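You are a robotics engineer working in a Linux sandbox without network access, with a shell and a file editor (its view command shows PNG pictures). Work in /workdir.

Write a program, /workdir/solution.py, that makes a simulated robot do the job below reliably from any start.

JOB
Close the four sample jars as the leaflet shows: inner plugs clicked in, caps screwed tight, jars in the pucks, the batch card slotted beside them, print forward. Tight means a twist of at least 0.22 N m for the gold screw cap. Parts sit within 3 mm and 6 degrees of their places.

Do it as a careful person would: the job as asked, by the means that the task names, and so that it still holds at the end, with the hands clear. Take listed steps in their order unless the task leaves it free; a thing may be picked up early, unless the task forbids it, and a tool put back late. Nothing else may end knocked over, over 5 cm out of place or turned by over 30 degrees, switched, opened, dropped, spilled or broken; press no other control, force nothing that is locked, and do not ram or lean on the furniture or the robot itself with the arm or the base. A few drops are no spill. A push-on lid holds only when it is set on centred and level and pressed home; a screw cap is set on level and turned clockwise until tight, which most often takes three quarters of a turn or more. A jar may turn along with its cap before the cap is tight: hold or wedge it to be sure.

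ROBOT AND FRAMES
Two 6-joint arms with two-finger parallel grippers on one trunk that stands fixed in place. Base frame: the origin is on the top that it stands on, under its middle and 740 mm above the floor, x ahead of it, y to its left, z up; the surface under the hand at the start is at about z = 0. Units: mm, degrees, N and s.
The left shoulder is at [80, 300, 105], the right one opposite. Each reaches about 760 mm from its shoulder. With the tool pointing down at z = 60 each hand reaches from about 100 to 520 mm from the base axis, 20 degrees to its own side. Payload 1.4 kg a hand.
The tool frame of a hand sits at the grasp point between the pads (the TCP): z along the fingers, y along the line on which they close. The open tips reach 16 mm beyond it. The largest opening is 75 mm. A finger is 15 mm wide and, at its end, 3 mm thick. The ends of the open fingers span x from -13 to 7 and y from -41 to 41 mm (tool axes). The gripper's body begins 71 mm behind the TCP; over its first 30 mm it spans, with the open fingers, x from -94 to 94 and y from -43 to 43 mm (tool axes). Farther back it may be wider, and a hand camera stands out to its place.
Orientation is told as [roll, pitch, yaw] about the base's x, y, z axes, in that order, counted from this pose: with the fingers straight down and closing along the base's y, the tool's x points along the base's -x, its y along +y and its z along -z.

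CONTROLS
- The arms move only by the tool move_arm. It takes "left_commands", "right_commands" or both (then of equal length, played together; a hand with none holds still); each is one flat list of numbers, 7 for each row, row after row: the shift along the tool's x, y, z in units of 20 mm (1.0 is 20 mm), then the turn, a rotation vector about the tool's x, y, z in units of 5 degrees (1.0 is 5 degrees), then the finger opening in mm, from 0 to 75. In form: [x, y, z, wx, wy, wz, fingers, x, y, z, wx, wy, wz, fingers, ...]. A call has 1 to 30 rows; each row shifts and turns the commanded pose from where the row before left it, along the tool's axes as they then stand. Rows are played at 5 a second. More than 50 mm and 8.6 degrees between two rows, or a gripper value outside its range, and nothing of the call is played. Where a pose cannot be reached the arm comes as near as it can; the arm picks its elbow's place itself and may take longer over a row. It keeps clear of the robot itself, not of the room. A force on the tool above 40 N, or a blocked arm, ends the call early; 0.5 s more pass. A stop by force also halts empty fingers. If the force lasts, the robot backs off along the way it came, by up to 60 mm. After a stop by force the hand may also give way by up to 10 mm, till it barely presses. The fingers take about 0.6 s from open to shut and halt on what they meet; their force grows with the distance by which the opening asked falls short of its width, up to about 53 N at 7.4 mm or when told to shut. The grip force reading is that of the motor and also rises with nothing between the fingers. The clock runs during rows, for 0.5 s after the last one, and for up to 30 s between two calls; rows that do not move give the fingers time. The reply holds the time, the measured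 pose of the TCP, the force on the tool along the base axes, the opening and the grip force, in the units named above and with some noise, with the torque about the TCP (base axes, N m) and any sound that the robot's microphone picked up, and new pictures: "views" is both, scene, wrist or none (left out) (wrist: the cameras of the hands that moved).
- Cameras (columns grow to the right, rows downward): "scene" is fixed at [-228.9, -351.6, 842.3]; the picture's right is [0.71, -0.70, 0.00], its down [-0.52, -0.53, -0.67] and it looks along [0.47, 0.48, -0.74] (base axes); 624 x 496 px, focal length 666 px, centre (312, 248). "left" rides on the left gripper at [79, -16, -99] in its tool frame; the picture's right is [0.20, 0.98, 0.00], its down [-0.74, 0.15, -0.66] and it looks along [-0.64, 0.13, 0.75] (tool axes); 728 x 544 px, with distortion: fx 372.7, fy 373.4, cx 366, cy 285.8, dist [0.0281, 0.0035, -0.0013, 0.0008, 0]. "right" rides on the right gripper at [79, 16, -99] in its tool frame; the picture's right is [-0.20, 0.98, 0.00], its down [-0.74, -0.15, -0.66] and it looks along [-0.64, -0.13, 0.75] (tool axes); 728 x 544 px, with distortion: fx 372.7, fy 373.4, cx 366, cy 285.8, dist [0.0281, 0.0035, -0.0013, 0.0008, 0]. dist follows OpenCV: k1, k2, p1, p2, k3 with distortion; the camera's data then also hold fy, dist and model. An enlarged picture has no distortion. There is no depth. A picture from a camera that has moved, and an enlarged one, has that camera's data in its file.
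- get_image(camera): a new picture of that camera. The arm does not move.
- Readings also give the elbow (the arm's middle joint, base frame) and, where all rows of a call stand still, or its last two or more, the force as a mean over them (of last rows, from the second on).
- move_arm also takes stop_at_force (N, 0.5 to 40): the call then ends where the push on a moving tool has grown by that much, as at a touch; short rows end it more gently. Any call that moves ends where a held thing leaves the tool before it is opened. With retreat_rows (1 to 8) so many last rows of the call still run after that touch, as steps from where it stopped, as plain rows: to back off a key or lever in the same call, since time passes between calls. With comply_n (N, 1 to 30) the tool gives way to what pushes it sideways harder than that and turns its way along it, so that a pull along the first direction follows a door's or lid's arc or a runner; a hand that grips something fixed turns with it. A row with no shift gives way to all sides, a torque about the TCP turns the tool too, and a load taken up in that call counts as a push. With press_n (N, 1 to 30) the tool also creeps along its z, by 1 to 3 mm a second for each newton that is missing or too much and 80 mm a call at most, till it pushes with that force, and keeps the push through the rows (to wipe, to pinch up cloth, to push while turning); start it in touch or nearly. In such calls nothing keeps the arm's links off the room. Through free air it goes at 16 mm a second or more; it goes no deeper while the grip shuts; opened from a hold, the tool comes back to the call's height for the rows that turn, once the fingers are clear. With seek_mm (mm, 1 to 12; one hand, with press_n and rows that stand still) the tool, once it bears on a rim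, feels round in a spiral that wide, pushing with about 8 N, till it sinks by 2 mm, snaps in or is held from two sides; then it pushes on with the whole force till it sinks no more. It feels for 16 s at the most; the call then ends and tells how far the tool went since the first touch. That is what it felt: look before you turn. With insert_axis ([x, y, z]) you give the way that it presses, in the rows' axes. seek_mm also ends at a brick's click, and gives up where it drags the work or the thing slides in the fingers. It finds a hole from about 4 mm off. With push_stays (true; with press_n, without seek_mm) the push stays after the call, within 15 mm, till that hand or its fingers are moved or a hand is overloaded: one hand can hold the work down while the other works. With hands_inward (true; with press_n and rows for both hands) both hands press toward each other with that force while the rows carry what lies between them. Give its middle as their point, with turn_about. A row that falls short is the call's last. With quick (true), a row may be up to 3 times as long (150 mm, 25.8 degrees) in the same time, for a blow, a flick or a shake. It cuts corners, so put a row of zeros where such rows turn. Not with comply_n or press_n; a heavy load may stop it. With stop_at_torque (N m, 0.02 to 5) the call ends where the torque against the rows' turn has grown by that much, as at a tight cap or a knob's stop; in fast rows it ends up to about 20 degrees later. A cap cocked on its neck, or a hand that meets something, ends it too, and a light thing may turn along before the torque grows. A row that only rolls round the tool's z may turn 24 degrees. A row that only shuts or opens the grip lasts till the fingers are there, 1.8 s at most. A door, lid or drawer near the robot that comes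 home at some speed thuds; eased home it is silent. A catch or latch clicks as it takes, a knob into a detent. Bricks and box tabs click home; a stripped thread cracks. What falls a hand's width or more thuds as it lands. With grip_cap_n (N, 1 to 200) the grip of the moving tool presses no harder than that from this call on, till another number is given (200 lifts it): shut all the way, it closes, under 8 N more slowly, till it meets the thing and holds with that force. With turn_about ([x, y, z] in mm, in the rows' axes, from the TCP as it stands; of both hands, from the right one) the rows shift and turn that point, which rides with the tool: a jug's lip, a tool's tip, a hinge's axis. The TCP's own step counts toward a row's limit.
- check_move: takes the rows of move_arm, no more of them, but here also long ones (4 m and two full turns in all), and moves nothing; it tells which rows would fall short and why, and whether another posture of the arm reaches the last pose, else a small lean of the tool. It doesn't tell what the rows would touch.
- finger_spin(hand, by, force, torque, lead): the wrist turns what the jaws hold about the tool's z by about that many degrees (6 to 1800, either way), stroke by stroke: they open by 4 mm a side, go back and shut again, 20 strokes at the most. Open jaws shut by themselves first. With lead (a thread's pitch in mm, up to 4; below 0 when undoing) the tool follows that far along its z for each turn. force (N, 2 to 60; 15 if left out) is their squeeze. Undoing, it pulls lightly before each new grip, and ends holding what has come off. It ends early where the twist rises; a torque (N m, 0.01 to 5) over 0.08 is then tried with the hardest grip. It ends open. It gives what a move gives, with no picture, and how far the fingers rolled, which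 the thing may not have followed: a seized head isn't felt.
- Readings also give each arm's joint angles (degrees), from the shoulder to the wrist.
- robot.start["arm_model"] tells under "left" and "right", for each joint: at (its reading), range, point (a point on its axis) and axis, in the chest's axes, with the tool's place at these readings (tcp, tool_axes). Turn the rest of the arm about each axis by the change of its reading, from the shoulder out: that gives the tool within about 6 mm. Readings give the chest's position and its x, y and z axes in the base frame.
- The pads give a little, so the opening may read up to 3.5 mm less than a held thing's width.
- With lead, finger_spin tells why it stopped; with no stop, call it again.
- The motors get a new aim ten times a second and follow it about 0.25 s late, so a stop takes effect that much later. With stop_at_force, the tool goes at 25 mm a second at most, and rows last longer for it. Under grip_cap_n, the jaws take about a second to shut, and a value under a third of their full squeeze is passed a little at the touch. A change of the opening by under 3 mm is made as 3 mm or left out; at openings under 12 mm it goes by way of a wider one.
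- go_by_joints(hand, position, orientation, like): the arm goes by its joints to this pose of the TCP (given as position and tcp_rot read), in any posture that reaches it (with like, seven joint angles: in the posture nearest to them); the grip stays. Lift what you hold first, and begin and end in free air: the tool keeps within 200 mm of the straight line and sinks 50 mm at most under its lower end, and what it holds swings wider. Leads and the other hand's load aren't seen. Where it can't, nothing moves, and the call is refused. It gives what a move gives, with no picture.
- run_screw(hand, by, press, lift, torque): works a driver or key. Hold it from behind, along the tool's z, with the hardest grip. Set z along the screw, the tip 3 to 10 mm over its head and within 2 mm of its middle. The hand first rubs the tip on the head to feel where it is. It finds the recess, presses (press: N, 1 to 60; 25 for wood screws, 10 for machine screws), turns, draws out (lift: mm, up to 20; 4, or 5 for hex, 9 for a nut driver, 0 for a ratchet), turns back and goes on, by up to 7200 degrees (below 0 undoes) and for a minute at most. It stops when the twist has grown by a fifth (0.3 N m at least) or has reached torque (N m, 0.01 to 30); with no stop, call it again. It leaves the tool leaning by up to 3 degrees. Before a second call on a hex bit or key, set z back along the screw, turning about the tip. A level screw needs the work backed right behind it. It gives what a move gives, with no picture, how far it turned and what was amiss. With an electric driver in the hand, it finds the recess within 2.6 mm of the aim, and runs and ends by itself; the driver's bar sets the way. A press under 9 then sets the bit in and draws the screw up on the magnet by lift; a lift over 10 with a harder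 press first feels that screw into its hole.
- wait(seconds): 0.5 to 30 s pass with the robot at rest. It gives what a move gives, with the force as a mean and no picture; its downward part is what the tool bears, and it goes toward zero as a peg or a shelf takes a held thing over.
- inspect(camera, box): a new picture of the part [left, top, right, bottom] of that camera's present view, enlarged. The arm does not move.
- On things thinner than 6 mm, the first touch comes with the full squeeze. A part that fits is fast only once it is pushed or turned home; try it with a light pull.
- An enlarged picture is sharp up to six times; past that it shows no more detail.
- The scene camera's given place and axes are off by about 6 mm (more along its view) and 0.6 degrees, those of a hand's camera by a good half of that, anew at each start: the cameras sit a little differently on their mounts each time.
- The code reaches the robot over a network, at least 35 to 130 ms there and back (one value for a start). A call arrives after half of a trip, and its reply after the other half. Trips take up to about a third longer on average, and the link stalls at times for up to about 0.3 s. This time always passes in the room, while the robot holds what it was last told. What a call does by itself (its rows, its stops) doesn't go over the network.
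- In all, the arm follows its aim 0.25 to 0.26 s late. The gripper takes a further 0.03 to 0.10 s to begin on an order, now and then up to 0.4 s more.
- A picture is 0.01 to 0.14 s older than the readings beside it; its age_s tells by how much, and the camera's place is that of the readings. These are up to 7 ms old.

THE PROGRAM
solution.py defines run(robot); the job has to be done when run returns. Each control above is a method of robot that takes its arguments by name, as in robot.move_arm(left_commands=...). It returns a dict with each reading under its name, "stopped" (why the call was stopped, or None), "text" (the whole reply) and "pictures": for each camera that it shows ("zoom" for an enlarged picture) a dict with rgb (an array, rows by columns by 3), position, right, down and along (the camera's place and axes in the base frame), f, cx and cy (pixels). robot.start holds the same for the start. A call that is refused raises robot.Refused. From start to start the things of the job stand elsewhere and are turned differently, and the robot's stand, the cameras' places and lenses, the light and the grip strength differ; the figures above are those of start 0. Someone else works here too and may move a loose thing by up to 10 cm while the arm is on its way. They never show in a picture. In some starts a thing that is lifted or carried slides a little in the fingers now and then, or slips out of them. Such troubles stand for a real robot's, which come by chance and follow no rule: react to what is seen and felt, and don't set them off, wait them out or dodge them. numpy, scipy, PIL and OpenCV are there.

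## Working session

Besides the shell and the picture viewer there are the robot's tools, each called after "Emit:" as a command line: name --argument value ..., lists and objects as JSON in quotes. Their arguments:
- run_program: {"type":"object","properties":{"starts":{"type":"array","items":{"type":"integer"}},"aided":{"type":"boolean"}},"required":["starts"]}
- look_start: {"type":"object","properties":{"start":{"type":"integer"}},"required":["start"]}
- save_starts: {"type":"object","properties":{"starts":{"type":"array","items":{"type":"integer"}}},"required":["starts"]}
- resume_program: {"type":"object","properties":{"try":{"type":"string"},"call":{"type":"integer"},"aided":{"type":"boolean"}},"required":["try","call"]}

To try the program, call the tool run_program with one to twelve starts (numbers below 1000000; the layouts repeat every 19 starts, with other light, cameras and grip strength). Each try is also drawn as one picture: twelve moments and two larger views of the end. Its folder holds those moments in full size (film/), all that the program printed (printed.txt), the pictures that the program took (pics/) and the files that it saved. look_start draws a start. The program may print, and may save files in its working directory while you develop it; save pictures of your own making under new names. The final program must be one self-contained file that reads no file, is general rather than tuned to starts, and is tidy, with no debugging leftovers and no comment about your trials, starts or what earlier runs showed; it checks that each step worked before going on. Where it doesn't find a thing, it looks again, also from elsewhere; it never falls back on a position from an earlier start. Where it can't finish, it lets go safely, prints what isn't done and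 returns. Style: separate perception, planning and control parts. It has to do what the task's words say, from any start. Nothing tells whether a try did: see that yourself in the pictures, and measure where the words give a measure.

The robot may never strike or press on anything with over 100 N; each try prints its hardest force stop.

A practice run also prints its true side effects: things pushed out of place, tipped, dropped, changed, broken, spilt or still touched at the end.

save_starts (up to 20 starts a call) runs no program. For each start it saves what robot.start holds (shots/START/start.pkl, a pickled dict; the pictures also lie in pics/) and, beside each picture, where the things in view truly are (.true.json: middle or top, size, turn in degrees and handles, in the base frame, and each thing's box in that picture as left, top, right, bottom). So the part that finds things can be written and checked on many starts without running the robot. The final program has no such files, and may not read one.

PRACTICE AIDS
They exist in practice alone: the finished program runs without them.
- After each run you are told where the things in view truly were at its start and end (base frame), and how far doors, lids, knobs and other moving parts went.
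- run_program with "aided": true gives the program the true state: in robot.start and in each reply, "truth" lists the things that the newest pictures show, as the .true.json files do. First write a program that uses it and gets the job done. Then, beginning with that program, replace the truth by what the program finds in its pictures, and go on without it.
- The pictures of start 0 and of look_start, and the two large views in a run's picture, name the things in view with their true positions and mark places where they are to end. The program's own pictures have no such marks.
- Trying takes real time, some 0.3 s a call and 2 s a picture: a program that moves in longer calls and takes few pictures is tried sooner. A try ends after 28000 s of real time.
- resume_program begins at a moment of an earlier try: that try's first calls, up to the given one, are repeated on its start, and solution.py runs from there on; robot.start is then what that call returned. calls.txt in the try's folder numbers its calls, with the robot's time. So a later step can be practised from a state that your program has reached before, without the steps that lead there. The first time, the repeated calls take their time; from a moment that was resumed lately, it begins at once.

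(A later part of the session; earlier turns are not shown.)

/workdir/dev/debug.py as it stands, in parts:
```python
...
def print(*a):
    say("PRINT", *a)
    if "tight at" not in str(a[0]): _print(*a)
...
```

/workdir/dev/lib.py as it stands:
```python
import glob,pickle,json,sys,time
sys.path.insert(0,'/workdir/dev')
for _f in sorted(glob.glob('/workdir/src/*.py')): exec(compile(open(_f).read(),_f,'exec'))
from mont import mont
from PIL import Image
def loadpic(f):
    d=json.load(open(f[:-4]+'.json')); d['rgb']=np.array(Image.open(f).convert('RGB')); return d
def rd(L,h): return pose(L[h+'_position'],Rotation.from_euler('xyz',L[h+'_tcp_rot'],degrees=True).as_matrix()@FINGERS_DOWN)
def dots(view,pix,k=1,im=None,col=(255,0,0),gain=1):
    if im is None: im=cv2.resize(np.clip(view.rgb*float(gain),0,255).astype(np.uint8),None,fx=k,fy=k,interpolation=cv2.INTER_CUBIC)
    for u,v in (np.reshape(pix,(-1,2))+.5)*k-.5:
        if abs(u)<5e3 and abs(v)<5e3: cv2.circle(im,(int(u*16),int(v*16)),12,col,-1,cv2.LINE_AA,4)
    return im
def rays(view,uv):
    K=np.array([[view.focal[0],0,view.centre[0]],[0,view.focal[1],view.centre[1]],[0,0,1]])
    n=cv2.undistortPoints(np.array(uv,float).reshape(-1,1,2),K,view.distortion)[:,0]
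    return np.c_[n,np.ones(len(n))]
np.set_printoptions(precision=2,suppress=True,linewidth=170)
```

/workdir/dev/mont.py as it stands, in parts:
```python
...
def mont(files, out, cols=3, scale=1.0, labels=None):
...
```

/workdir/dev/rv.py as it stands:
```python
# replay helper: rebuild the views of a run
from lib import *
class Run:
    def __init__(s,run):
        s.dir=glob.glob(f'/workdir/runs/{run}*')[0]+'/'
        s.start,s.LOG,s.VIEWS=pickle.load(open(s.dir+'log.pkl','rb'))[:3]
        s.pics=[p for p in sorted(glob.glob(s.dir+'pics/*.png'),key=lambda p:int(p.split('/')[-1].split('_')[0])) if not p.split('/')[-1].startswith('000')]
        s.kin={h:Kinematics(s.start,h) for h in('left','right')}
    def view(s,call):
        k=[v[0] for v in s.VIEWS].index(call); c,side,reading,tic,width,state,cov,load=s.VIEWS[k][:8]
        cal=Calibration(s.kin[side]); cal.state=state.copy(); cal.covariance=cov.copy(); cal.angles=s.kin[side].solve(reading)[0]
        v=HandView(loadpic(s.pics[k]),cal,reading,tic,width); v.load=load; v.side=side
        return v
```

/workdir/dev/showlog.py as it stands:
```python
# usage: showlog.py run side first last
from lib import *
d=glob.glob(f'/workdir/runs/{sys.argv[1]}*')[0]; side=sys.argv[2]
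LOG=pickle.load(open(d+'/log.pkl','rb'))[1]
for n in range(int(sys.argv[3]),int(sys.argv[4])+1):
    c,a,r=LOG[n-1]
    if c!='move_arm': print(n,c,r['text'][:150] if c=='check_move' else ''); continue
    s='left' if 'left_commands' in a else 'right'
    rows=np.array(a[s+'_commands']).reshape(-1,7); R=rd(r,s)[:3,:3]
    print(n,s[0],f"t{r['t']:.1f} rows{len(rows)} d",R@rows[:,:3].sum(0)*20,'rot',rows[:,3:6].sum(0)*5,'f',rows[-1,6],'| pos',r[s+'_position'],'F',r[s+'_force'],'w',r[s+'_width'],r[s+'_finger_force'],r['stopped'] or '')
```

Emit:
run_program --starts '[19,20,22,23,24,26,27,28,29,30,31,32]' --aided true

```text
start 19: the program ran to its end; ended at 973 s after 633 calls; force stops 0; side effects: none; picture: runs/028_start19/film.png
truly, at the start (base frame, mm): sample jar middle [252.0, 96.0, 21.0], turned 75.0 degrees; sample jar middle [336.0, 122.0, 21.0], turned -65.0 degrees; sample jar middle [164.0, 10.0, 21.0], turned 106.0 degrees; sample jar middle [281.0, -8.0, 21.0], turned -142.0 degrees; batch card middle [479.0, -231.0, 47.0], turned -121.0 degrees; white inner plug middle [252.0, 378.0, 24.0], turned -96.0 degrees; gold screw cap middle [120.0, -80.0, 11.0], turned 8.0 degrees; white inner plug middle [244.0, 312.0, 24.0], turned -96.0 degrees; gold screw cap middle [196.0, -183.0, 11.0], turned -4.0 degrees; white inner plug middle [317.0, 370.0, 24.0], turned -96.0 degrees; gold screw cap middle [353.0, -156.0, 11.0], turned -110.0 degrees; white inner plug middle [310.0, 305.0, 24.0], turned -96.0 degrees; gold screw cap middle [384.0, -259.0, 11.0], turned 74.0 degrees; card stand middle [479.0, -231.0, 14.0], turned -121.0 degrees; plug board middle [281.0, 341.0, 10.0], turned -96.0 degrees; leaflet middle [628.0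, 124.0, 133.0], turned -95.0 degrees
truly, at the end (base frame, mm): sample jar middle [420.0, 182.0, 51.0], turned -63.0 degrees; sample jar middle [420.0, 15.0, 51.0], turned 126.0 degrees; sample jar middle [420.0, 266.0, 51.0], turned -21.0 degrees; sample jar middle [420.0, 98.0, 51.0], turned 36.0 degrees; batch card middle [420.0, -71.0, 47.0], turned -90.0 degrees; gold screw cap middle [420.0, 266.0, 68.0], turned 72.0 degrees; gold screw cap middle [420.0, 15.0, 68.0], turned -3.0 degrees; gold screw cap middle [420.0, 182.0, 68.0], turned -119.0 degrees; gold screw cap middle [420.0, 98.0, 68.0], turned 56.0 degrees; plug board middle [281.0, 341.0, 10.0], turned -96.0 degrees; card stand middle [479.0, -231.0, 14.0], turned -122.0 degrees

start 20: the program ran to its end; ended at 969 s after 606 calls; force stops 0; side effects: none; picture: runs/028_start20/film.png
truly, at the start (base frame, mm): sample jar middle [251.0, 345.0, 21.0], turned 159.0 degrees; sample jar middle [338.0, 294.0, 21.0], turned -155.0 degrees; sample jar middle [239.0, 227.0, 21.0], turned 94.0 degrees; sample jar middle [326.0, 185.0, 21.0], turned -49.0 degrees; batch card middle [495.0, -6.0, 47.0], turned -113.0 degrees; white inner plug middle [205.0, 538.0, 24.0], turned -67.0 degrees; gold screw cap middle [137.0, 192.0, 11.0], turned -159.0 degrees; white inner plug middle [231.0, 478.0, 24.0], turned -67.0 degrees; gold screw cap middle [135.0, -6.0, 11.0], turned 26.0 degrees; white inner plug middle [266.0, 564.0, 24.0], turned -67.0 degrees; gold screw cap middle [237.0, 78.0, 11.0], turned -146.0 degrees; white inner plug middle [292.0, 503.0, 24.0], turned -67.0 degrees; gold screw cap middle [352.0, 27.0, 11.0], turned -136.0 degrees; leaflet middle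 [662.0, 338.0, 133.0], turned -96.0 degrees; plug board middle [248.0, 521.0, 10.0], turned -67.0 degrees; card stand middle [495.0, -6.0, 14.0], turned -113.0 degrees
truly, at the end (base frame, mm): sample jar middle [419.0, 298.0, 51.0], turned -62.0 degrees; sample jar middle [420.0, 467.0, 51.0], turned 111.0 degrees; sample jar middle [420.0, 214.0, 51.0], turned -88.0 degrees; sample jar middle [419.0, 381.0, 51.0], turned -120.0 degrees; batch card middle [420.0, 129.0, 47.0], turned -90.0 degrees; gold screw cap middle [420.0, 214.0, 68.0], turned 169.0 degrees; gold screw cap middle [419.0, 381.0, 68.0], turned 70.0 degrees; gold screw cap middle [420.0, 467.0, 68.0], turned -100.0 degrees; gold screw cap middle [419.0, 298.0, 68.0], turned -151.0 degrees; plug board middle [248.0, 521.0, 10.0], turned -67.0 degrees

start 22: the program ran to its end; ended at 957 s after 617 calls; force stops 0; side effects: none; picture: runs/028_start22/film.png
truly, at the start (base frame, mm): sample jar middle [204.0, 78.0, 21.0], turned -122.0 degrees; sample jar middle [178.0, -29.0, 21.0], turned 123.0 degrees; sample jar middle [273.0, -57.0, 21.0], turned -34.0 degrees; batch card middle [426.0, -315.0, 47.0], turned -83.0 degrees; white inner plug middle [271.0, 302.0, 24.0], turned -121.0 degrees; gold screw cap middle [229.0, -149.0, 11.0], turned 49.0 degrees; white inner plug middle [237.0, 246.0, 24.0], turned -121.0 degrees; gold screw cap middle [161.0, -254.0, 11.0], turned -75.0 degrees; white inner plug middle [327.0, 268.0, 24.0], turned -121.0 degrees; gold screw cap middle [319.0, -149.0, 11.0], turned -81.0 degrees; white inner plug middle [293.0, 212.0, 24.0], turned -121.0 degrees; gold screw cap middle [294.0, -266.0, 11.0], turned -129.0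 degrees; card stand middle [426.0, -315.0, 14.0], turned -83.0 degrees; plug board middle [282.0, 257.0, 10.0], turned -121.0 degrees; leaflet middle [640.0, -58.0, 133.0], turned -105.0 degrees; red tote middle [700.0, 520.0, 45.0], turned -86.0 degrees
truly, at the end (base frame, mm): sample jar middle [420.0, 166.0, 51.0], turned 97.0 degrees; sample jar middle [420.0, -85.0, 51.0], turned 156.0 degrees; sample jar middle [421.0, 82.0, 51.0], turned -17.0 degrees; sample jar middle [419.0, -2.0, 51.0], turned -175.0 degrees; batch card middle [420.0, -173.0, 47.0], turned -90.0 degrees; gold screw cap middle [420.0, 166.0, 68.0], turned 42.0 degrees; gold screw cap middle [420.0, -85.0, 68.0], turned -50.0 degrees; white inner plug middle [420.0, -85.0, 70.0], turned 54.0 degrees; gold screw cap middle [421.0, 82.0, 68.0], turned -81.0 degrees; white inner plug middle [419.0, -2.0, 70.0], turned 73.0 degrees; gold screw cap middle [419.0, -2.0, 68.0], turned -126.0 degrees; plug board middle [282.0, 257.0, 10.0], turned -121.0 degrees; card stand middle [426.0, -315.0, 14.0], turned -83.0 degrees

start 23: the program ran to its end; ended at 1034 s after 676 calls; force stops 0; side effects: none; picture: runs/028_start23/film.png
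truly, at the start (base frame, mm): sample jar middle [255.0, -38.0, 21.0], turned -21.0 degrees; sample jar middle [337.0, 15.0, 21.0], turned 82.0 degrees; sample jar middle [219.0, 68.0, 21.0], turned 94.0 degrees; sample jar middle [342.0, -109.0, 21.0], turned -12.0 degrees; batch card middle [475.0, -299.0, 47.0], turned -67.0 degrees; white inner plug middle [231.0, 263.0, 24.0], turned -97.0 degrees; gold screw cap middle [181.0, -172.0, 11.0], turned 94.0 degrees; white inner plug middle [222.0, 198.0, 24.0], turned -97.0 degrees; gold screw cap middle [197.0, -296.0, 11.0], turned -152.0 degrees; white inner plug middle [296.0, 255.0, 24.0], turned -97.0 degrees; gold screw cap middle [296.0, -205.0, 11.0], turned -89.0 degrees; white inner plug middle [288.0, 190.0, 24.0], turned -97.0 degrees; gold screw cap middle [372.0, -314.0, 11.0], turned -20.0 degrees; card stand middle [475.0, -299.0, 14.0], turned -67.0 degrees; plug board middle [259.0, 226.0, 10.0], turned -97.0 degrees; leaflet middle [625.0, 128.0, 133.0], turned -72.0 degrees
truly, at the end (base frame, mm): sample jar middle [419.0, 82.0, 51.0], turned -169.0 degrees; sample jar middle [420.0, -86.0, 51.0], turned -20.0 degrees; sample jar middle [420.0, 167.0, 51.0], turned -52.0 degrees; sample jar middle [419.0, -2.0, 51.0], turned -165.0 degrees; batch card middle [420.0, -173.0, 47.0], turned -90.0 degrees; gold screw cap middle [419.0, -2.0, 68.0], turned 87.0 degrees; white inner plug middle [420.0, -86.0, 70.0], turned 71.0 degrees; gold screw cap middle [420.0, -86.0, 68.0], turned -137.0 degrees; white inner plug middle [419.0, -2.0, 70.0], turned 86.0 degrees; gold screw cap middle [420.0, 167.0, 68.0], turned -72.0 degrees; gold screw cap middle [419.0, 82.0, 68.0], turned 2.0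 degrees; plug board middle [259.0, 226.0, 10.0], turned -97.0 degrees; card stand middle [475.0, -299.0, 14.0], turned -67.0 degrees
the jar of puck 3: a jar was no longer where it had been seen
the jar of puck 3: the right arm lost the jar
the jar of puck 3: the right arm lost the jar
the cap of puck 1: the cap did not go down into its place

start 24: the program ran to its end; ended at 882 s after 634 calls; force stops 0; side effects: none; picture: runs/028_start24/film.png
truly, at the start (base frame, mm): sample jar middle [201.0, 360.0, 21.0], turned -113.0 degrees; sample jar middle [342.0, 305.0, 21.0], turned 46.0 degrees; sample jar middle [224.0, 206.0, 21.0], turned -101.0 degrees; sample jar middle [301.0, 146.0, 21.0], turned 1.0 degrees; white inner plug middle [224.0, 517.0, 24.0], turned -82.0 degrees; gold screw cap middle [216.0, 55.0, 11.0], turned 166.0 degrees; white inner plug middle [234.0, 452.0, 24.0], turned -82.0 degrees; gold screw cap middle [222.0, -83.0, 11.0], turned -132.0 degrees; white inner plug middle [290.0, 526.0, 24.0], turned -82.0 degrees; gold screw cap middle [330.0, 38.0, 11.0], turned -89.0 degrees; white inner plug middle [299.0, 461.0, 24.0], turned -82.0 degrees; gold screw cap middle [314.0, -104.0, 11.0], turned 172.0 degrees; leaflet middle [659.0, 280.0, 133.0], turned -110.0 degrees; plug board middle [262.0, 489.0, 10.0], turned -82.0 degrees; card stand middle [500.0, -28.0, 14.0], turned -115.0 degrees
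truly, at the end (base frame, mm): sample jar middle [421.0, 249.0, 51.0], turned -36.0 degrees; sample jar middle [419.0, 164.0, 51.0], turned 157.0 degrees; sample jar middle [419.0, 332.0, 51.0], turned 175.0 degrees; sample jar middle [420.0, 417.0, 51.0], turned -68.0 degrees; batch card middle [420.0, 79.0, 47.0], turned -90.0 degrees; gold screw cap middle [420.0, 417.0, 68.0], turned -149.0 degrees; gold screw cap middle [421.0, 249.0, 68.0], turned -131.0 degrees; gold screw cap middle [419.0, 332.0, 68.0], turned -98.0 degrees; gold screw cap middle [419.0, 164.0, 68.0], turned 133.0 degrees; plug board middle [262.0, 489.0, 10.0], turned -82.0 degrees
the batch card: the card did not go into the slot

start 26: the program ran to its end; ended at 828 s after 558 calls; force stops 0; side effects: none; picture: runs/028_start26/film.png
truly, at the start (base frame, mm): sample jar middle [259.0, 249.0, 21.0], turned -90.0 degrees; sample jar middle [338.0, 312.0, 21.0], turned -58.0 degrees; sample jar middle [207.0, 338.0, 21.0], turned 15.0 degrees; sample jar middle [333.0, 142.0, 21.0], turned -53.0 degrees; batch card middle [437.0, -64.0, 47.0], turned -100.0 degrees; white inner plug middle [249.0, 530.0, 24.0], turned -88.0 degrees; gold screw cap middle [106.0, 86.0, 11.0], turned -99.0 degrees; white inner plug middle [252.0, 464.0, 24.0], turned -88.0 degrees; gold screw cap middle [203.0, 49.0, 11.0], turned -43.0 degrees; white inner plug middle [315.0, 532.0, 24.0], turned -88.0 degrees; gold screw cap middle [310.0, 51.0, 11.0], turned -90.0 degrees; white inner plug middle [317.0, 466.0, 24.0], turned -88.0 degrees; gold screw cap middle [266.0, -69.0, 11.0], turned 102.0 degrees; plug board middle [283.0, 498.0, 10.0], turned -88.0 degrees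; card stand middle [437.0, -64.0, 14.0], turned -100.0 degrees; leaflet middle [661.0, 231.0, 133.0], turned -84.0 degrees
truly, at the end (base frame, mm): sample jar middle [419.0, 331.0, 51.0], turned 83.0 degrees; sample jar middle [420.0, 417.0, 51.0], turned -160.0 degrees; sample jar middle [420.0, 165.0, 51.0], turned 131.0 degrees; sample jar middle [420.0, 248.0, 51.0], turned 122.0 degrees; batch card middle [419.0, 78.0, 47.0], turned -90.0 degrees; gold screw cap middle [419.0, 331.0, 68.0], turned -90.0 degrees; gold screw cap middle [420.0, 417.0, 68.0], turned 8.0 degrees; gold screw cap middle [420.0, 248.0, 68.0], turned -95.0 degrees; gold screw cap middle [420.0, 165.0, 68.0], turned 115.0 degrees; plug board middle [283.0, 498.0, 10.0], turned -88.0 degrees

start 27: the program ran to its end; ended at 990 s after 619 calls; force stops 0; side effects: none; picture: runs/028_start27/film.png
truly, at the start (base frame, mm): sample jar middle [121.0, 81.0, 21.0], turned -60.0 degrees; sample jar middle [240.0, 110.0, 21.0], turned -93.0 degrees; sample jar middle [112.0, -8.0, 21.0], turned -103.0 degrees; sample jar middle [226.0, -71.0, 21.0], turned 3.0 degrees; batch card middle [384.0, -273.0, 47.0], turned -69.0 degrees; white inner plug middle [200.0, 343.0, 24.0], turned -103.0 degrees; gold screw cap middle [75.0, -136.0, 11.0], turned -92.0 degrees; white inner plug middle [185.0, 279.0, 24.0], turned -103.0 degrees; gold screw cap middle [151.0, -327.0, 11.0], turned 88.0 degrees; white inner plug middle [264.0, 329.0, 24.0], turned -103.0 degrees; white inner plug middle [250.0, 264.0, 24.0], turned -103.0 degrees; gold screw cap middle [237.0, -312.0, 11.0], turned 169.0 degrees; card stand middle [384.0, -273.0, 14.0], turned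 -69.0 degrees; plug board middle [225.0, 304.0, 10.0], turned -103.0 degrees; leaflet middle [570.0, 114.0, 133.0], turned -82.0 degrees; red tote middle [650.0, 570.0, 45.0], turned -86.0 degrees
truly, at the end (base frame, mm): sample jar middle [371.0, 217.0, 51.0], turned -179.0 degrees; sample jar middle [370.0, 133.0, 51.0], turned 108.0 degrees; sample jar middle [371.0, -35.0, 51.0], turned 115.0 degrees; sample jar middle [370.0, 49.0, 51.0], turned -135.0 degrees; batch card middle [369.0, -122.0, 47.0], turned -90.0 degrees; gold screw cap middle [370.0, 49.0, 68.0], turned -138.0 degrees; white inner plug middle [371.0, -35.0, 70.0], turned 1.0 degrees; gold screw cap middle [371.0, -35.0, 68.0], turned 41.0 degrees; gold screw cap middle [371.0, 217.0, 68.0], turned -61.0 degrees; gold screw cap middle [370.0, 133.0, 68.0], turned -130.0 degrees; plug board middle [225.0, 304.0, 10.0], turned -103.0 degrees; card stand middle [383.0, -273.0, 14.0], turned -69.0 degrees

start 28: the program ran to its end; ended at 1938 s after 997 calls; force stops 0; side effects: none; picture: runs/028_start28/film.png
truly, at the start (base frame, mm): sample jar middle [220.0, 300.0, 21.0], turned -97.0 degrees; sample jar middle [327.0, 321.0, 21.0], turned 91.0 degrees; sample jar middle [125.0, 178.0, 21.0], turned 175.0 degrees; sample jar middle [231.0, 213.0, 21.0], turned 2.0 degrees; white inner plug middle [263.0, 553.0, 24.0], turned -101.0 degrees; gold screw cap middle [174.0, 66.0, 11.0], turned -86.0 degrees; white inner plug middle [251.0, 489.0, 24.0], turned -101.0 degrees; gold screw cap middle [95.0, 42.0, 11.0], turned 0.0 degrees; white inner plug middle [328.0, 541.0, 24.0], turned -101.0 degrees; gold screw cap middle [301.0, 87.0, 11.0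], turned -153.0 degrees; white inner plug middle [315.0, 476.0, 24.0], turned -101.0 degrees; gold screw cap middle [214.0, -87.0, 11.0], turned 60.0 degrees; leaflet middle [647.0, 343.0, 133.0], turned -74.0 degrees; plug board middle [289.0, 515.0, 10.0], turned -101.0 degrees; card stand middle [454.0, -53.0, 14.0], turned -55.0 degrees
truly, at the end (base frame, mm): sample jar middle [419.0, 249.0, 51.0], turned 31.0 degrees; sample jar middle [419.0, 416.0, 51.0], turned -11.0 degrees; sample jar middle [421.0, 164.0, 51.0], turned 157.0 degrees; sample jar middle [420.0, 333.0, 51.0], turned -85.0 degrees; batch card middle [420.0, 77.0, 47.0], turned -90.0 degrees; gold screw cap middle [419.0, 416.0, 68.0], turned -31.0 degrees; white inner plug middle [354.0, 253.0, 7.0], turned 117.0 degrees; gold screw cap middle [420.0, 333.0, 68.0], turned -163.0 degrees; gold screw cap middle [419.0, 249.0, 68.0], turned 77.0 degrees; plug board middle [289.0, 515.0, 10.0], turned -101.0 degrees
the plug of puck 1: the plug is not to be seen at its place
the plug of puck 4: the right arm could not reach a pose
the plug of puck 4: the right arm could not reach a pose
the plug of puck 4: the right arm could not reach a pose
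the plug of puck 4: the right arm could not reach a pose
the plug of puck 4: the right arm could not reach a pose
the plug of puck 4: the right arm could not reach a pose
Not done: the plug of puck 4 (the right arm could not reach a pose)

start 29: the program ran to its end; ended at 948 s after 637 calls; force stops 0; side effects: none; picture: runs/028_start29/film.png
truly, at the start (base frame, mm): sample jar middle [191.0, 123.0, 21.0], turned 95.0 degrees; sample jar middle [273.0, 122.0, 21.0], turned 90.0 degrees; sample jar middle [152.0, 19.0, 21.0], turned 18.0 degrees; sample jar middle [328.0, 0.0, 21.0], turned 158.0 degrees; batch card middle [434.0, -208.0, 47.0], turned -64.0 degrees; white inner plug middle [259.0, 414.0, 24.0], turned -106.0 degrees; gold screw cap middle [187.0, -81.0, 11.0], turned -13.0 degrees; white inner plug middle [241.0, 351.0, 24.0], turned -106.0 degrees; gold screw cap middle [190.0, -241.0, 11.0], turned -179.0 degrees; white inner plug middle [322.0, 396.0, 24.0], turned -106.0 degrees; gold screw cap middle [288.0, -92.0, 11.0], turned -89.0 degrees; white inner plug middle [304.0, 333.0, 24.0], turned -106.0 degrees; gold screw cap middle [320.0, -239.0, 11.0], turned -46.0 degrees; card stand middle [434.0, -208.0, 14.0], turned -64.0 degrees; plug board middle [282.0, 374.0, 10.0], turned -106.0 degrees; leaflet middle [636.0, 56.0, 133.0], turned -83.0 degrees
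truly, at the end (base frame, mm): sample jar middle [421.0, 99.0, 51.0], turned -63.0 degrees; sample jar middle [420.0, 183.0, 51.0], turned -106.0 degrees; sample jar middle [420.0, 14.0, 51.0], turned -28.0 degrees; batch card middle [420.0, -73.0, 47.0], turned -90.0 degrees; gold screw cap middle [420.0, 267.0, 68.0], turned 26.0 degrees; gold screw cap middle [420.0, 14.0, 68.0], turned -150.0 degrees; gold screw cap middle [420.0, 183.0, 68.0], turned -74.0 degrees; gold screw cap middle [421.0, 99.0, 68.0], turned -42.0 degrees; plug board middle [282.0, 374.0, 10.0], turned -106.0 degrees; card stand middle [434.0, -208.0, 14.0], turned -64.0 degrees

start 30: the program ran to its end; ended at 970 s after 607 calls; force stops 0; side effects: none; picture: runs/028_start30/film.png
truly, at the start (base frame, mm): sample jar middle [216.0, 39.0, 21.0], turned -74.0 degrees; sample jar middle [326.0, 70.0, 21.0], turned 159.0 degrees; sample jar middle [209.0, -69.0, 21.0], turned -154.0 degrees; sample jar middle [307.0, -28.0, 21.0], turned 45.0 degrees; batch card middle [453.0, -309.0, 47.0], turned -126.0 degrees; white inner plug middle [268.0, 308.0, 24.0], turned -92.0 degrees; gold screw cap middle [251.0, -208.0, 11.0], turned 78.0 degrees; white inner plug middle [266.0, 242.0, 24.0], turned -92.0 degrees; gold screw cap middle [249.0, -378.0, 11.0], turned -13.0 degrees; white inner plug middle [334.0, 306.0, 24.0], turned -92.0 degrees; gold screw cap middle [313.0, -110.0, 11.0], turned -93.0 degrees; white inner plug middle [332.0, 240.0, 24.0], turned -92.0 degrees; gold screw cap middle [348.0, -290.0, 11.0], turned 20.0 degrees; card stand middle [453.0, -309.0, 14.0], turned -126.0 degrees; plug board middle [300.0, 274.0, 10.0],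 turned -92.0 degrees; leaflet middle [668.0, -60.0, 133.0], turned -88.0 degrees
truly, at the end (base frame, mm): sample jar middle [420.0, -86.0, 51.0], turned 64.0 degrees; sample jar middle [420.0, 83.0, 51.0], turned 77.0 degrees; sample jar middle [420.0, -2.0, 51.0], turned -79.0 degrees; batch card middle [420.0, -173.0, 47.0], turned -90.0 degrees; gold screw cap middle [420.0, -2.0, 68.0], turned 82.0 degrees; gold screw cap middle [420.0, -86.0, 68.0], turned 41.0 degrees; gold screw cap middle [420.0, 166.0, 68.0], turned -83.0 degrees; white inner plug middle [420.0, -86.0, 70.0], turned 80.0 degrees; gold screw cap middle [420.0, 83.0, 68.0], turned 33.0 degrees; plug board middle [300.0, 274.0, 10.0], turned -92.0 degrees; card stand middle [453.0, -310.0, 14.0], turned -125.0 degrees

start 31: the program ran to its end; ended at 915 s after 620 calls; force stops 0; side effects: none; picture: runs/028_start31/film.png
truly, at the start (base frame, mm): sample jar middle [305.0, 202.0, 21.0], turned -97.0 degrees; sample jar middle [325.0, 110.0, 21.0], turned -38.0 degrees; sample jar middle [170.0, 30.0, 21.0], turned 72.0 degrees; sample jar middle [285.0, 5.0, 21.0], turned 19.0 degrees; batch card middle [537.0, -208.0, 47.0], turned -75.0 degrees; white inner plug middle [193.0, 363.0, 24.0], turned -74.0 degrees; gold screw cap middle [119.0, -160.0, 11.0], turned -34.0 degrees; white inner plug middle [210.0, 300.0, 24.0], turned -74.0 degrees; gold screw cap middle [234.0, -152.0, 11.0], turned -103.0 degrees; white inner plug middle [256.0, 381.0, 24.0], turned -74.0 degrees; gold screw cap middle [328.0, -131.0, 11.0], turned -89.0 degrees; white inner plug middle [274.0, 317.0, 24.0], turned -74.0 degrees; gold screw cap middle [339.0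, -244.0, 11.0], turned 64.0 degrees; card stand middle [537.0, -208.0, 14.0], turned -75.0 degrees; plug board middle [233.0, 340.0, 10.0], turned -74.0 degrees; leaflet middle [642.0, 168.0, 133.0], turned -97.0 degrees
truly, at the end (base frame, mm): sample jar middle [419.0, 266.0, 51.0], turned 99.0 degrees; sample jar middle [419.0, 99.0, 51.0], turned 152.0 degrees; sample jar middle [420.0, 182.0, 51.0], turned -57.0 degrees; sample jar middle [419.0, 15.0, 51.0], turned -132.0 degrees; batch card middle [420.0, -73.0, 47.0], turned -90.0 degrees; gold screw cap middle [419.0, 15.0, 68.0], turned -64.0 degrees; gold screw cap middle [419.0, 266.0, 68.0], turned -67.0 degrees; gold screw cap middle [420.0, 182.0, 68.0], turned -78.0 degrees; gold screw cap middle [419.0, 99.0, 68.0], turned 72.0 degrees; plug board middle [233.0, 340.0, 10.0], turned -74.0 degrees

start 32: the program ran to its end; ended at 1219 s after 819 calls; force stops 0; side effects: none; picture: runs/028_start32/film.png
truly, at the start (base frame, mm): sample jar middle [295.0, 91.0, 21.0], turned -120.0 degrees; sample jar middle [303.0, 207.0, 21.0], turned -102.0 degrees; sample jar middle [119.0, 110.0, 21.0], turned 134.0 degrees; sample jar middle [296.0, -7.0, 21.0], turned 9.0 degrees; batch card middle [450.0, -233.0, 47.0], turned -112.0 degrees; white inner plug middle [276.0, 398.0, 24.0], turned -107.0 degrees; gold screw cap middle [182.0, -62.0, 11.0], turned 31.0 degrees; white inner plug middle [257.0, 335.0, 24.0], turned -107.0 degrees; gold screw cap middle [126.0, -173.0, 11.0], turned -26.0 degrees; white inner plug middle [339.0, 379.0, 24.0], turned -107.0 degrees; gold screw cap middle [276.0, -86.0, 11.0], turned -88.0 degrees; white inner plug middle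 [320.0, 316.0, 24.0], turned -107.0 degrees; gold screw cap middle [222.0, -180.0, 11.0], turned -98.0 degrees; card stand middle [450.0, -233.0, 14.0], turned -112.0 degrees; plug board middle [298.0, 357.0, 10.0], turned -107.0 degrees; leaflet middle [649.0, 95.0, 133.0], turned -89.0 degrees
truly, at the end (base frame, mm): sample jar middle [421.0, 182.0, 51.0], turned 71.0 degrees; sample jar middle [419.0, 267.0, 51.0], turned 166.0 degrees; sample jar middle [419.0, 97.0, 51.0], turned 11.0 degrees; sample jar middle [420.0, 15.0, 51.0], turned 106.0 degrees; batch card middle [419.0, -71.0, 47.0], turned -90.0 degrees; gold screw cap middle [419.0, 267.0, 68.0], turned 67.0 degrees; gold screw cap middle [420.0, 15.0, 68.0], turned -148.0 degrees; gold screw cap middle [421.0, 182.0, 68.0], turned -87.0 degrees; gold screw cap middle [419.0, 97.0, 68.0], turned -60.0 degrees; plug board middle [298.0, 357.0, 10.0], turned -107.0 degrees; card stand middle [450.0, -233.0, 14.0], turned -112.0 degrees
the cap of puck 3: the cap did not go down into its place
the batch card: the card did not go into the slot
the batch card: the card did not go into the slot
the batch card: the card did not go into the slot
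the batch card: the card did not go into the slot
```

```bash
cd /workdir; cp -r src src_old3; grep -n "PRINT" runs/028_start28/dev.txt | cut -c1-150; awk '/== the plug of puck 1/,/== the plug of puck 2/' runs/028_start28/dev.txt | cut -c1-210 | grep -v "take_in"
```

```text
73:[268 #171] PRINT the plug of puck 1: the plug is not to be seen at its place
147:[585 #342] PRINT the plug of puck 4: the right arm could not reach a pose
182:[775 #414] PRINT the plug of puck 4: the right arm could not reach a pose
217:[963 #486] PRINT the plug of puck 4: the right arm could not reach a pose
252:[1149 #559] PRINT the plug of puck 4: the right arm could not reach a pose
287:[1335 #631] PRINT the plug of puck 4: the right arm could not reach a pose
322:[1525 #704] PRINT the plug of puck 4: the right arm could not reach a pose
346:[1648 #784] PRINT cap 1 is tight at 0.35 N m
369:[1760 #868] PRINT cap 2 is tight at 0.39 N m
392:[1866 #940] PRINT cap 3 is tight at 0.37 N m
403:[1938 #997] PRINT Not done: the plug of puck 4 (the right arm could not reach a pose)
[217 #132] == the plug of puck 1 real 326
[217 #133] PLAN left plug [247.7 486.4  20. ] -> [418.3 415.4  66.5] merit 10.7 lean 12 grip [-3.5  0.  19.4] heading -15 
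[223 #135]   confirm plug True 0.91/127 R0.78/82 [247.3 485.4  20. ] moved [-0.3 -0.9  0. ] T[251, 489]z[20.0, 27.0]t0y-101
[225 #137]   confirm plug True 0.95/133 r0.87/34 [247.6 485.6  20. ] moved [0.3 0.1 0. ] T[251, 489]z[20.0, 27.0]t0y-101
[229 #139]   grip w 43.3 14.1
[229 #139]   tips at 0.4
[233 #143]   held 0.84/103 [ 0.3 -0.6  0.   0.1 -0.3  0. ] R0.73/80 w 43.3 at [418.4 413.6  93.1] t1 T[420, 414]z[89.0, 97.0]t1y-113
[234 #145]   held 0.85/104 [-0.  -0.   0.  -0.2 -0.1 -0. ] R0.66/71 w 43.3 at [418.5 414.2  82.3] t1 T[421, 415]z[79.0, 86.0]t0y-112
[238 #149]   down [ 1.1 -0.2  3.4 -0.1 -0.3 -0. ] [1.6, 0.0, 1.8]
[242 #152]   stand_over plug left lean 12 stroke 0.0 merit 14.0
[242 #153]   seated plug 0.36/50 R0.84/85 None 
[244 #156]   seated plug 0.36/50 R0.70/79 None 
[247 #159]   seated plug 0.36/50 r0.83/58 None 
[252 #162]   seated plug 0.47/65 R0.84/235 None 
[268 #171] things cap(98,37,0) cap(176,62,0) cap(303,85,0) cap(217,-91,0) card(457,-54,12) plug(313,475,20) plug(260,552,20) plug(324,541,20)
[268 #171] PRINT the plug of puck 1: the plug is not to be seen at its place
[268 #171]   RECOVER
[273 #174] PLAN left plug [313.2 474.9  20. ] -> [418.3 415.4  66.5] merit 9.5 lean 19 grip [-4.9  0.  19.5] heading 90 
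[279 #176]   confirm plug True 0.94/131 r0.00/0 [312.1 475.8  20. ] moved [-1.1  0.9  0. ] T[315, 476]z[20.0, 27.0]t0y-101
[281 #178]   confirm plug True 0.81/113 r0.00/0 [312.5 476.   20. ] moved [0.3 0.2 0. ] T[315, 476]z[20.0, 27.0]t0y-101
[288 #185]   grip w 43.1 12.4
[288 #185]   tips at 1.9
[294 #189]   held 0.79/97 [-0.8 -0.2 -0.4  0.1 -0.7  0. ] r0.70/66 w 43.1 at [417.9 416.8  94.7] t1 T[420, 418]z[92.0, 99.0]t0y153
[295 #191]   held 0.89/110 [-0.3 -0.1  0.2 -0.1 -0.1  0. ] r0.68/66 w 43.1 at [417.5 417.   82.4] t0 T[420, 418]z[79.0, 87.0]t1y152
[301 #198]   down [ 2.1 -0.7  4.6 -0.1 -0.3  0. ] [0.1, 0.2, 0.3]
[306 #201]   stand_over plug left lean 12 stroke 0.0 merit 14.0
[306 #202]   seated plug 0.87/120 R0.79/82 [ 0.3  0.7  0.7  0.2 -0.7  0. ] T[420, 417]z[67.0, 74.0]t0y154
[319 #208]    * heard: snap
[319 #208]   snap at [2.0, 0.0, 30.0] [0.9, 0.0, -0.5]
[322 #209] == the plug of puck 2 real 447
```

```bash
cd /workdir; awk '/== the plug of puck 4/,/== the cap of puck 1/' runs/028_start28/dev.txt | cut -c1-330 | grep -v "take_in" | head -40
```

```text
[409 #274] == the plug of puck 4 real 545
[585 #342]    * right hand out of reach, approached as far as the arm can: row 9 (row 9: the arm would meet the robot's body; short by 16.0 mm and 4.0 degrees)
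[585 #342] PRINT the plug of puck 4: the right arm could not reach a pose
[585 #342]   RECOVER
[775 #414]    * right hand out of reach, approached as far as the arm can: row 8 (row 8: the arm would meet the robot's body; short by 5.0 mm and 1.0 degrees)
[775 #414] PRINT the plug of puck 4: the right arm could not reach a pose
[775 #414]   RECOVER
[963 #486]    * right hand out of reach, approached as far as the arm can: row 8 (row 8: the arm would meet the robot's body; short by 6.0 mm and 1.0 degrees)
[963 #486] PRINT the plug of puck 4: the right arm could not reach a pose
[963 #486]   RECOVER
[1149 #559]    * right hand out of reach, approached as far as the arm can: row 9 (row 9: the arm would meet the robot's body; short by 16.0 mm and 4.0 degrees)
[1149 #559] PRINT the plug of puck 4: the right arm could not reach a pose
[1149 #559]   RECOVER
[1335 #631]    * right hand out of reach, approached as far as the arm can: row 9 (row 9: the arm would meet the robot's body; short by 17.0 mm and 4.0 degrees)
[1335 #631] PRINT the plug of puck 4: the right arm could not reach a pose
[1335 #631]   RECOVER
[1525 #704]    * right hand out of reach, approached as far as the arm can: row 8 (row 8: the arm would meet the robot's body; short by 4.0 mm and 1.0 degrees)
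[1525 #704] PRINT the plug of puck 4: the right arm could not reach a pose
[1525 #704]   RECOVER
[1527 #706] == the cap of puck 1 real 1724
```

```bash
cd /workdir/dev; python3 showlog.py 028_start28 l 143 154 | cut -c1-200; python3 - <<'E'
from rv import *
R=Run('028_start28')
mont([R.view(c).rgb for c in (145,153,156,162,165,168)],'/workdir/v/a.png',cols=3,scale=.72,labels=list(map(str,(145,153,156,162,165,168))))
E
```

```text
143 get_image 
144 l t233.8 rows2 d [ -0.4    0.65 -12.47] rot [ 0.01  0.43 -0.26] f 0.0 | pos [418.8, 417.0, 98.0] F [0.5, 0.6, -0.1] w 43.3 13.3 
145 get_image 
146 l t235.0 rows1 d [-0.11  0.13 -2.69] rot [-0.3   0.15 -0.06] f 0.0 | pos [419.0, 416.4, 95.1] F [3.2, 1.3, 1.1] w 43.3 13.8 
147 l t235.7 rows1 d [-0.11  0.98 -0.8 ] rot [-0.24  0.34 -0.01] f 0.0 | pos [418.1, 417.9, 92.5] F [-2.7, -0.6, -1.7] w 43.3 14.0 
148 l t236.5 rows1 d [0.4  0.15 0.63] rot [-0.07  0.01 -0.01] f 0.0 | pos [418.7, 418.7, 93.8] F [0.0, -1.1, 0.4] w 43.3 12.8 
149 l t237.7 rows3 d [ 0.1   0.02 -6.99] rot [ 0.01 -0.    0.01] f 0.0 | pos [419.9, 418.3, 89.1] F [1.6, 0.0, 1.8] w 43.3 13.7 
150 l t238.9 rows2 d [0. 0. 0.] rot [0. 0. 0.] f 60.0 | pos [419.9, 418.3, 89.3] F [0.8, -0.1, 0.2] w 60.3 0.0 
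151 l t240.4 rows5 d [ 0.8  -0.13 47.62] rot [ 0.06 -0.21 -0.28] f 60.0 | pos [420.0, 417.5, 133.7] F [-1.0, 0.2, -0.3] w 60.3 0.1 
152 l t241.8 rows4 d [-1.14 -0.29 -2.5 ] rot [-0.01  0.22  0.32] f 60.0 | pos [419.2, 417.4, 131.7] F [0.6, 0.8, 0.9] w 60.3 0.1 
153 get_image 
154 check_move every row is in reach
```

View /workdir/v/a.png

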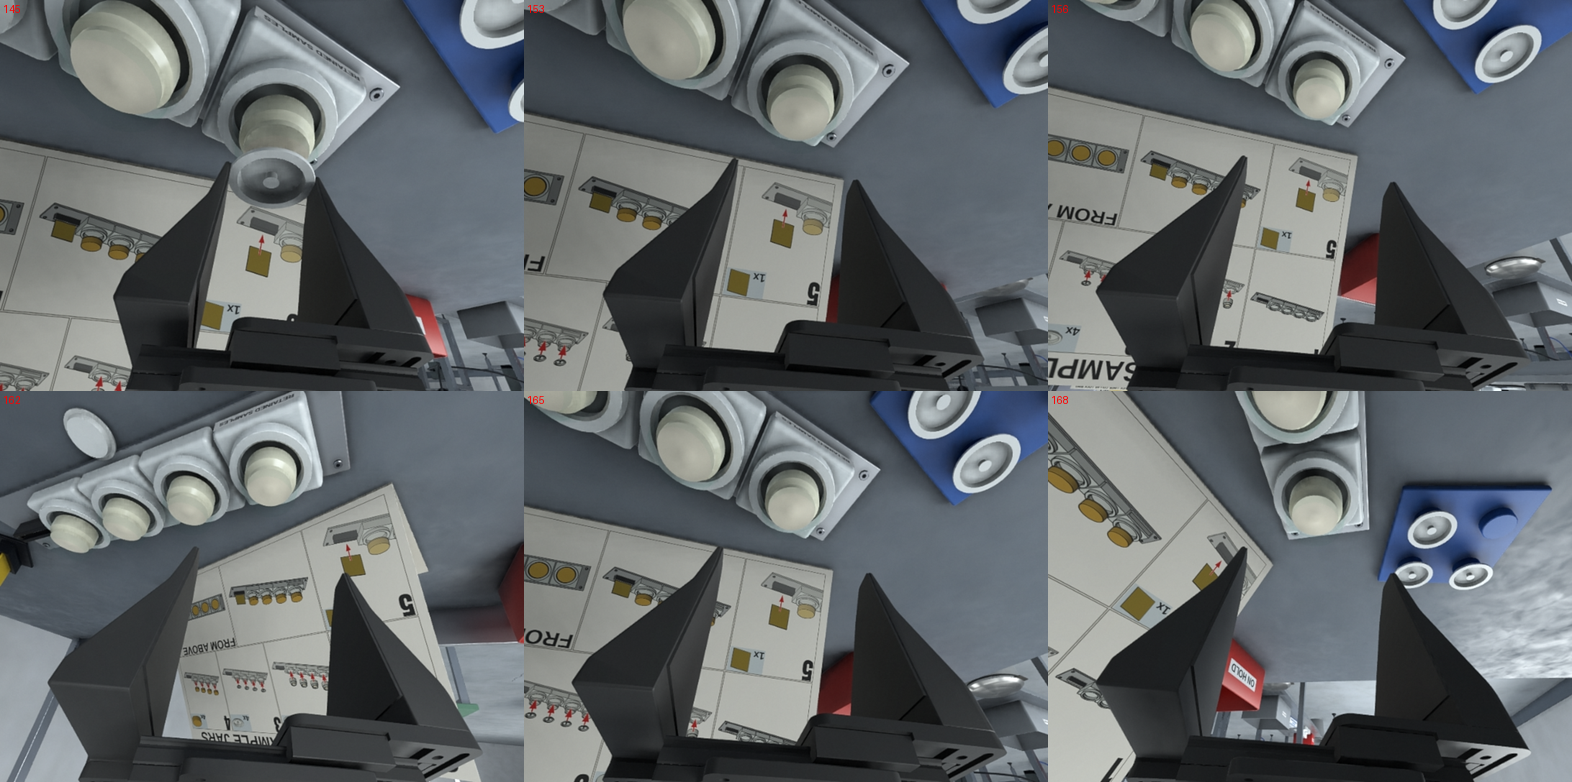

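```bash
cd /workdir; cat > solution.py <<'E'
def run(robot):
    def show(tag, r):
        T = [t for t in r.get("truth", []) if t["name"].endswith("plug") and t["centre"][0] > 335 or t["name"].endswith("jar") and t["centre"][1] > 400]
        print(tag, r.get("left_position"), r.get("left_force"), r.get("left_width"), [(t["name"][-4:], t["centre"], t["foot_top_z"], t["tilt"]) for t in T], [l for l in r["text"].splitlines() if l.startswith("heard")])
    show("before", robot.get_image(camera="left"))
    show("open", robot.move_arm(left_commands=[0, 0, 0, 0, 0, 0, 60.0] * 2, views="both"))
    show("wait", robot.move_arm(left_commands=[0, 0, 0, 0, 0, 0, 60.0] * 2, views="both"))
E
```

```text
(no output)
```

Emit:
resume_program --try "028_start28" --call 149 --aided true

```text
start 28: the program ran to its end; ended at 240 s after 3 calls; force stops 0; side effects: none; picture: runs/029_start28/film.png
truly, at the start (base frame, mm): sample jar middle [220.0, 300.0, 21.0], turned -97.0 degrees; sample jar middle [327.0, 321.0, 21.0], turned 91.0 degrees; sample jar middle [125.0, 178.0, 21.0], turned 175.0 degrees; sample jar middle [231.0, 213.0, 21.0], turned 2.0 degrees; white inner plug middle [263.0, 553.0, 24.0], turned -101.0 degrees; gold screw cap middle [174.0, 66.0, 11.0], turned -86.0 degrees; white inner plug middle [251.0, 489.0, 24.0], turned -101.0 degrees; gold screw cap middle [95.0, 42.0, 11.0], turned 0.0 degrees; white inner plug middle [328.0, 541.0, 24.0], turned -101.0 degrees; gold screw cap middle [301.0, 87.0, 11.0], turned -153.0 degrees; white inner plug middle [315.0, 476.0, 24.0], turned -101.0 degrees; gold screw cap middle [214.0, -87.0, 11.0], turned 60.0 degrees; leaflet middle [647.0, 343.0, 133.0], turned -74.0 degrees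; plug board middle [289.0, 515.0, 10.0], turned -101.0 degrees; card stand middle [454.0, -53.0, 14.0], turned -55.0 degrees
truly, at the end (base frame, mm): sample jar middle [420.0, 247.0, 51.0], turned 180.0 degrees; sample jar middle [420.0, 417.0, 51.0], turned 136.0 degrees; sample jar middle [421.0, 164.0, 51.0], turned 157.0 degrees; sample jar middle [420.0, 333.0, 51.0], turned 64.0 degrees; batch card middle [454.0, -53.0, 47.0], turned -55.0 degrees; white inner plug middle [263.0, 553.0, 24.0], turned -101.0 degrees; gold screw cap middle [174.0, 66.0, 11.0], turned -86.0 degrees; white inner plug middle [307.0, 376.0, 4.0], turned 17.0 degrees; white inner plug middle [328.0, 541.0, 24.0], turned -101.0 degrees; gold screw cap middle [301.0, 87.0, 11.0], turned -153.0 degrees; white inner plug middle [315.0, 476.0, 24.0], turned -101.0 degrees; plug board middle [289.0, 515.0, 10.0], turned -101.0 degrees; leaflet middle [647.0, 343.0, 133.0], turned -74.0 degrees
before None None None [(' jar', [421.0, 417.0, 51.0], [30.0, 71.0], 0), ('plug', [421.0, 416.0, 73.0], [70.0, 77.0], 0)] []
open [419.9, 418.2, 89.2] [0.9, 0.5, 1.3] 60.3 [(' jar', [420.0, 417.0, 51.0], [30.0, 71.0], 0)] []
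wait [419.9, 418.2, 89.2] [0.2, 0.6, -0.3] 60.3 [(' jar', [420.0, 417.0, 51.0], [30.0, 71.0], 0)] []
```

```bash
cd /workdir; for d in runs/028_* runs/026_*; do awk '/== the plug of puck 1/,/== the cap of puck 1/' $d/dev.txt | grep "tips at\|  down\|STRAIGHT\|snap at" | sed 's/^\[[^]]*\] *//; s/tips at/|/; s/snap at.*//' | tr -d '\n' | sed 's/down//g; s/  */ /g; s/\[ */[/g' | awk -v d=$d '{print substr(d,6), $0}' | sed -E 's/\[([^ ]+ [^ ]+ [^ ]+) [^]]*\] \[[^,]*, [^,]*, ([^]]*)\]/(\1) F\2 /g'; done
cat > solution.py <<'E'
def run(robot):
    def show(tag, r):
        T = [t for t in r.get("truth", []) if t["name"].endswith("plug") and t["centre"][0] > 335 or t["name"].endswith("jar") and t["centre"][1] > 400]
        print(tag, r.get("left_position"), r.get("left_force"), r.get("left_width"), r.get("left_finger_force"), [(t["name"][-4:], t["centre"], t["foot_top_z"], t["tilt"]) for t in T], [l for l in r["text"].splitlines() if l.startswith("heard")])
    for w in (43.0, 47.0, 51.0, 60.0):
        show(f"open {w}", robot.move_arm(left_commands=[0, 0, 0, 0, 0, 0, w] * 2, views="wrist"))
E
```

```text
028_start19 | 1.4 (-0.5 0.6 2.5) F0.7 | 0.5 (-0.3 0.1 3.) F0.2 | 0.3 (-0.3 0.1 2.4) F2.5 | 2.5 (-0.4 -0.3 1.5) F0.3 
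028_start20 | 0.8 (1.1 -0.2 3.9) F2.7 | 0.3 (1.1 -1.4 4.1) F-0.1 | -0.8 (1. 0.2 4.2) F1.7 | -1.2 (0.6 -0.8 5.5) F2.6 
028_start22 | -0.3 (0.7 0.5 4.2) F1.2 | 0.3 (-0.2 -0.1 3.2) F2.9 | 1.0 (-0.1 0.5 2.5) F0.2 | 1.1 (0.5 -0.6 2.4) F0.7 
028_start23 | 1.5 (-0.2 -0.5 2.5) F1.1 | 0.7 (-0.2 0.5 2.3) F2.0 | -0.4 (0.2 0.8 3.6) F1.0 | 1.0 (-0.5 -0.4 2.2) F1.4 
028_start24 | 1.2 (0.3 0.5 3.) F1.3 | 0.6 (1.2 -0.6 4.2) F1.6 | 0.6 (0.8 0.4 3.3) F2.6 | 1.7 (-0.2 0.1 2.2) F2.0 
028_start26 | 0.5 (1. -0.9 4.6) F2.4 | 1.0 (0.9 -0.6 3.4) F2.9 | -0.4 (0.5 0.1 4.2) F2.7 | 1.6 (0.7 0.8 2.) F1.6 
028_start27 | 0.9 (-0.9 -0.4 3.6) F2.0 | 1.2 (-0.2 0.2 3.3) F3.7 | 0.8 (1. -0.8 3.2) F2.3 | 0.4 (0.8 -0.2 4.4) F2.0 
028_start28 | 0.4 (1.1 -0.2 3.4) F1.8 | 1.9 (2.1 -0.7 4.6) F0.3 | -0.6 (0.9 0.2 4.9) F4.3 | 2.3 (-0.2 -0.3 1.7) F0.3 
028_start29 | 1.6 (0.9 0.2 3.6) F-0.2 | 0.8 (0.6 -0.4 3.) F1.5 | 0.9 (0.9 0.8 3.1) F1.7 | 2.8 (0.1 0.3 1.) F2.0 
028_start30 | 0.4 (-0.2 0.5 4.2) F2.4 | 0.8 (0.5 0.5 3.4) F1.5 | -0.5 (0.2 -0.1 4.2) F2.4 | 0.5 (0.3 -1.7 3.4) F1.0 
028_start31 | 0.6 (1.6 1.3 3.4) F2.0 | 0.5 (0.4 0.1 3.2) F2.4 | 1.2 (0.5 -0. 2.7) F-1.9 | 0.3 (-0.4 -0.3 3.7) F2.2 
028_start32 | 0.7 (-0.8 -0.5 3.7) F1.6 | 1.6 (0.2 -0.3 2.3) F-0.5 | 1.4 (0.6 0.1 2.2) F0.7 | 1.7 (0.9 -0.4 3.2) F0.6 
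026_start16 | 0.6 (0.4 0.2 2.3) F1.7 | 1.2 (0.5 -0.5 2.5) F1.0 | 1.3 (-0.2 0.1 2.3) F2.5 | 0.7 (-0. 0.7 2.1) F3.1 
026_start21 | 0.5 (0.5 0.1 3.6) F1.9 | 1.1 (0.2 0.3 2.8) F2.1 | -0.0 (0.3 -0.3 4.3) F2.5 | 1.2 (0.8 0. 2.6) F1.6 
026_start6 | 0.5 (1. 0.6 4.6) F3.3 | -0.7 (-0.2 0.1 3.2) F0.0 | 2.6 (0.1 -0.5 2.) F-0.6 | 1.8 (0.3 0.3 2.6) F1.7 
026_start8 | -0.3 (0.1 0.1 4.5) F2.8 | 0.7 (0.1 0.4 3.9) F2.7 | 1.1 (0.4 0.4 2.2) F1.1 | 0.6 (0.3 -0. 3.8) F1.5 
```

Emit:
resume_program --try "028_start28" --call 149 --aided true

```text
start 28: the program ran to its end; ended at 243 s after 4 calls; force stops 0; side effects: none; picture: runs/030_start28/film.png
truly, at the start (base frame, mm): sample jar middle [220.0, 300.0, 21.0], turned -97.0 degrees; sample jar middle [327.0, 321.0, 21.0], turned 91.0 degrees; sample jar middle [125.0, 178.0, 21.0], turned 175.0 degrees; sample jar middle [231.0, 213.0, 21.0], turned 2.0 degrees; white inner plug middle [263.0, 553.0, 24.0], turned -101.0 degrees; gold screw cap middle [174.0, 66.0, 11.0], turned -86.0 degrees; white inner plug middle [251.0, 489.0, 24.0], turned -101.0 degrees; gold screw cap middle [95.0, 42.0, 11.0], turned 0.0 degrees; white inner plug middle [328.0, 541.0, 24.0], turned -101.0 degrees; gold screw cap middle [301.0, 87.0, 11.0], turned -153.0 degrees; white inner plug middle [315.0, 476.0, 24.0], turned -101.0 degrees; gold screw cap middle [214.0, -87.0, 11.0], turned 60.0 degrees; leaflet middle [647.0, 343.0, 133.0], turned -74.0 degrees; plug board middle [289.0, 515.0, 10.0], turned -101.0 degrees; card stand middle [454.0, -53.0, 14.0], turned -55.0 degrees
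truly, at the end (base frame, mm): sample jar middle [420.0, 247.0, 51.0], turned 180.0 degrees; sample jar middle [420.0, 417.0, 51.0], turned 135.0 degrees; sample jar middle [421.0, 164.0, 51.0], turned 157.0 degrees; sample jar middle [420.0, 333.0, 51.0], turned 64.0 degrees; batch card middle [454.0, -53.0, 47.0], turned -55.0 degrees; white inner plug middle [263.0, 553.0, 24.0], turned -101.0 degrees; gold screw cap middle [174.0, 66.0, 11.0], turned -86.0 degrees; white inner plug middle [421.0, 417.0, 71.0], turned -129.0 degrees; white inner plug middle [328.0, 541.0, 24.0], turned -101.0 degrees; gold screw cap middle [301.0, 87.0, 11.0], turned -153.0 degrees; white inner plug middle [315.0, 476.0, 24.0], turned -101.0 degrees; plug board middle [289.0, 515.0, 10.0], turned -101.0 degrees; leaflet middle [647.0, 343.0, 133.0], turned -74.0 degrees
open 43.0 [419.8, 418.3, 89.0] [0.5, 0.5, 1.2] 42.8 48.3 [(' jar', [421.0, 417.0, 51.0], [30.0, 71.0], 0), ('plug', [421.0, 417.0, 73.0], [70.0, 77.0], 0)] []
open 47.0 [419.8, 418.1, 89.1] [-0.4, 0.4, 0.9] 46.6 0.2 [(' jar', [420.0, 417.0, 51.0], [30.0, 71.0], 0), ('plug', [421.0, 417.0, 71.0], [67.0, 74.0], 0)] []
open 51.0 [419.8, 418.3, 86.1] [-0.8, -0.1, -1.2] 50.5 0.0 [(' jar', [420.0, 417.0, 51.0], [30.0, 71.0], 0), ('plug', [421.0, 417.0, 71.0], [67.0, 74.0], 0)] []
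open 60.0 [419.8, 418.4, 86.1] [0.1, -0.4, 0.5] 59.6 0.0 [(' jar', [420.0, 417.0, 51.0], [30.0, 71.0], 0), ('plug', [421.0, 417.0, 71.0], [67.0, 74.0], 0)] []
```

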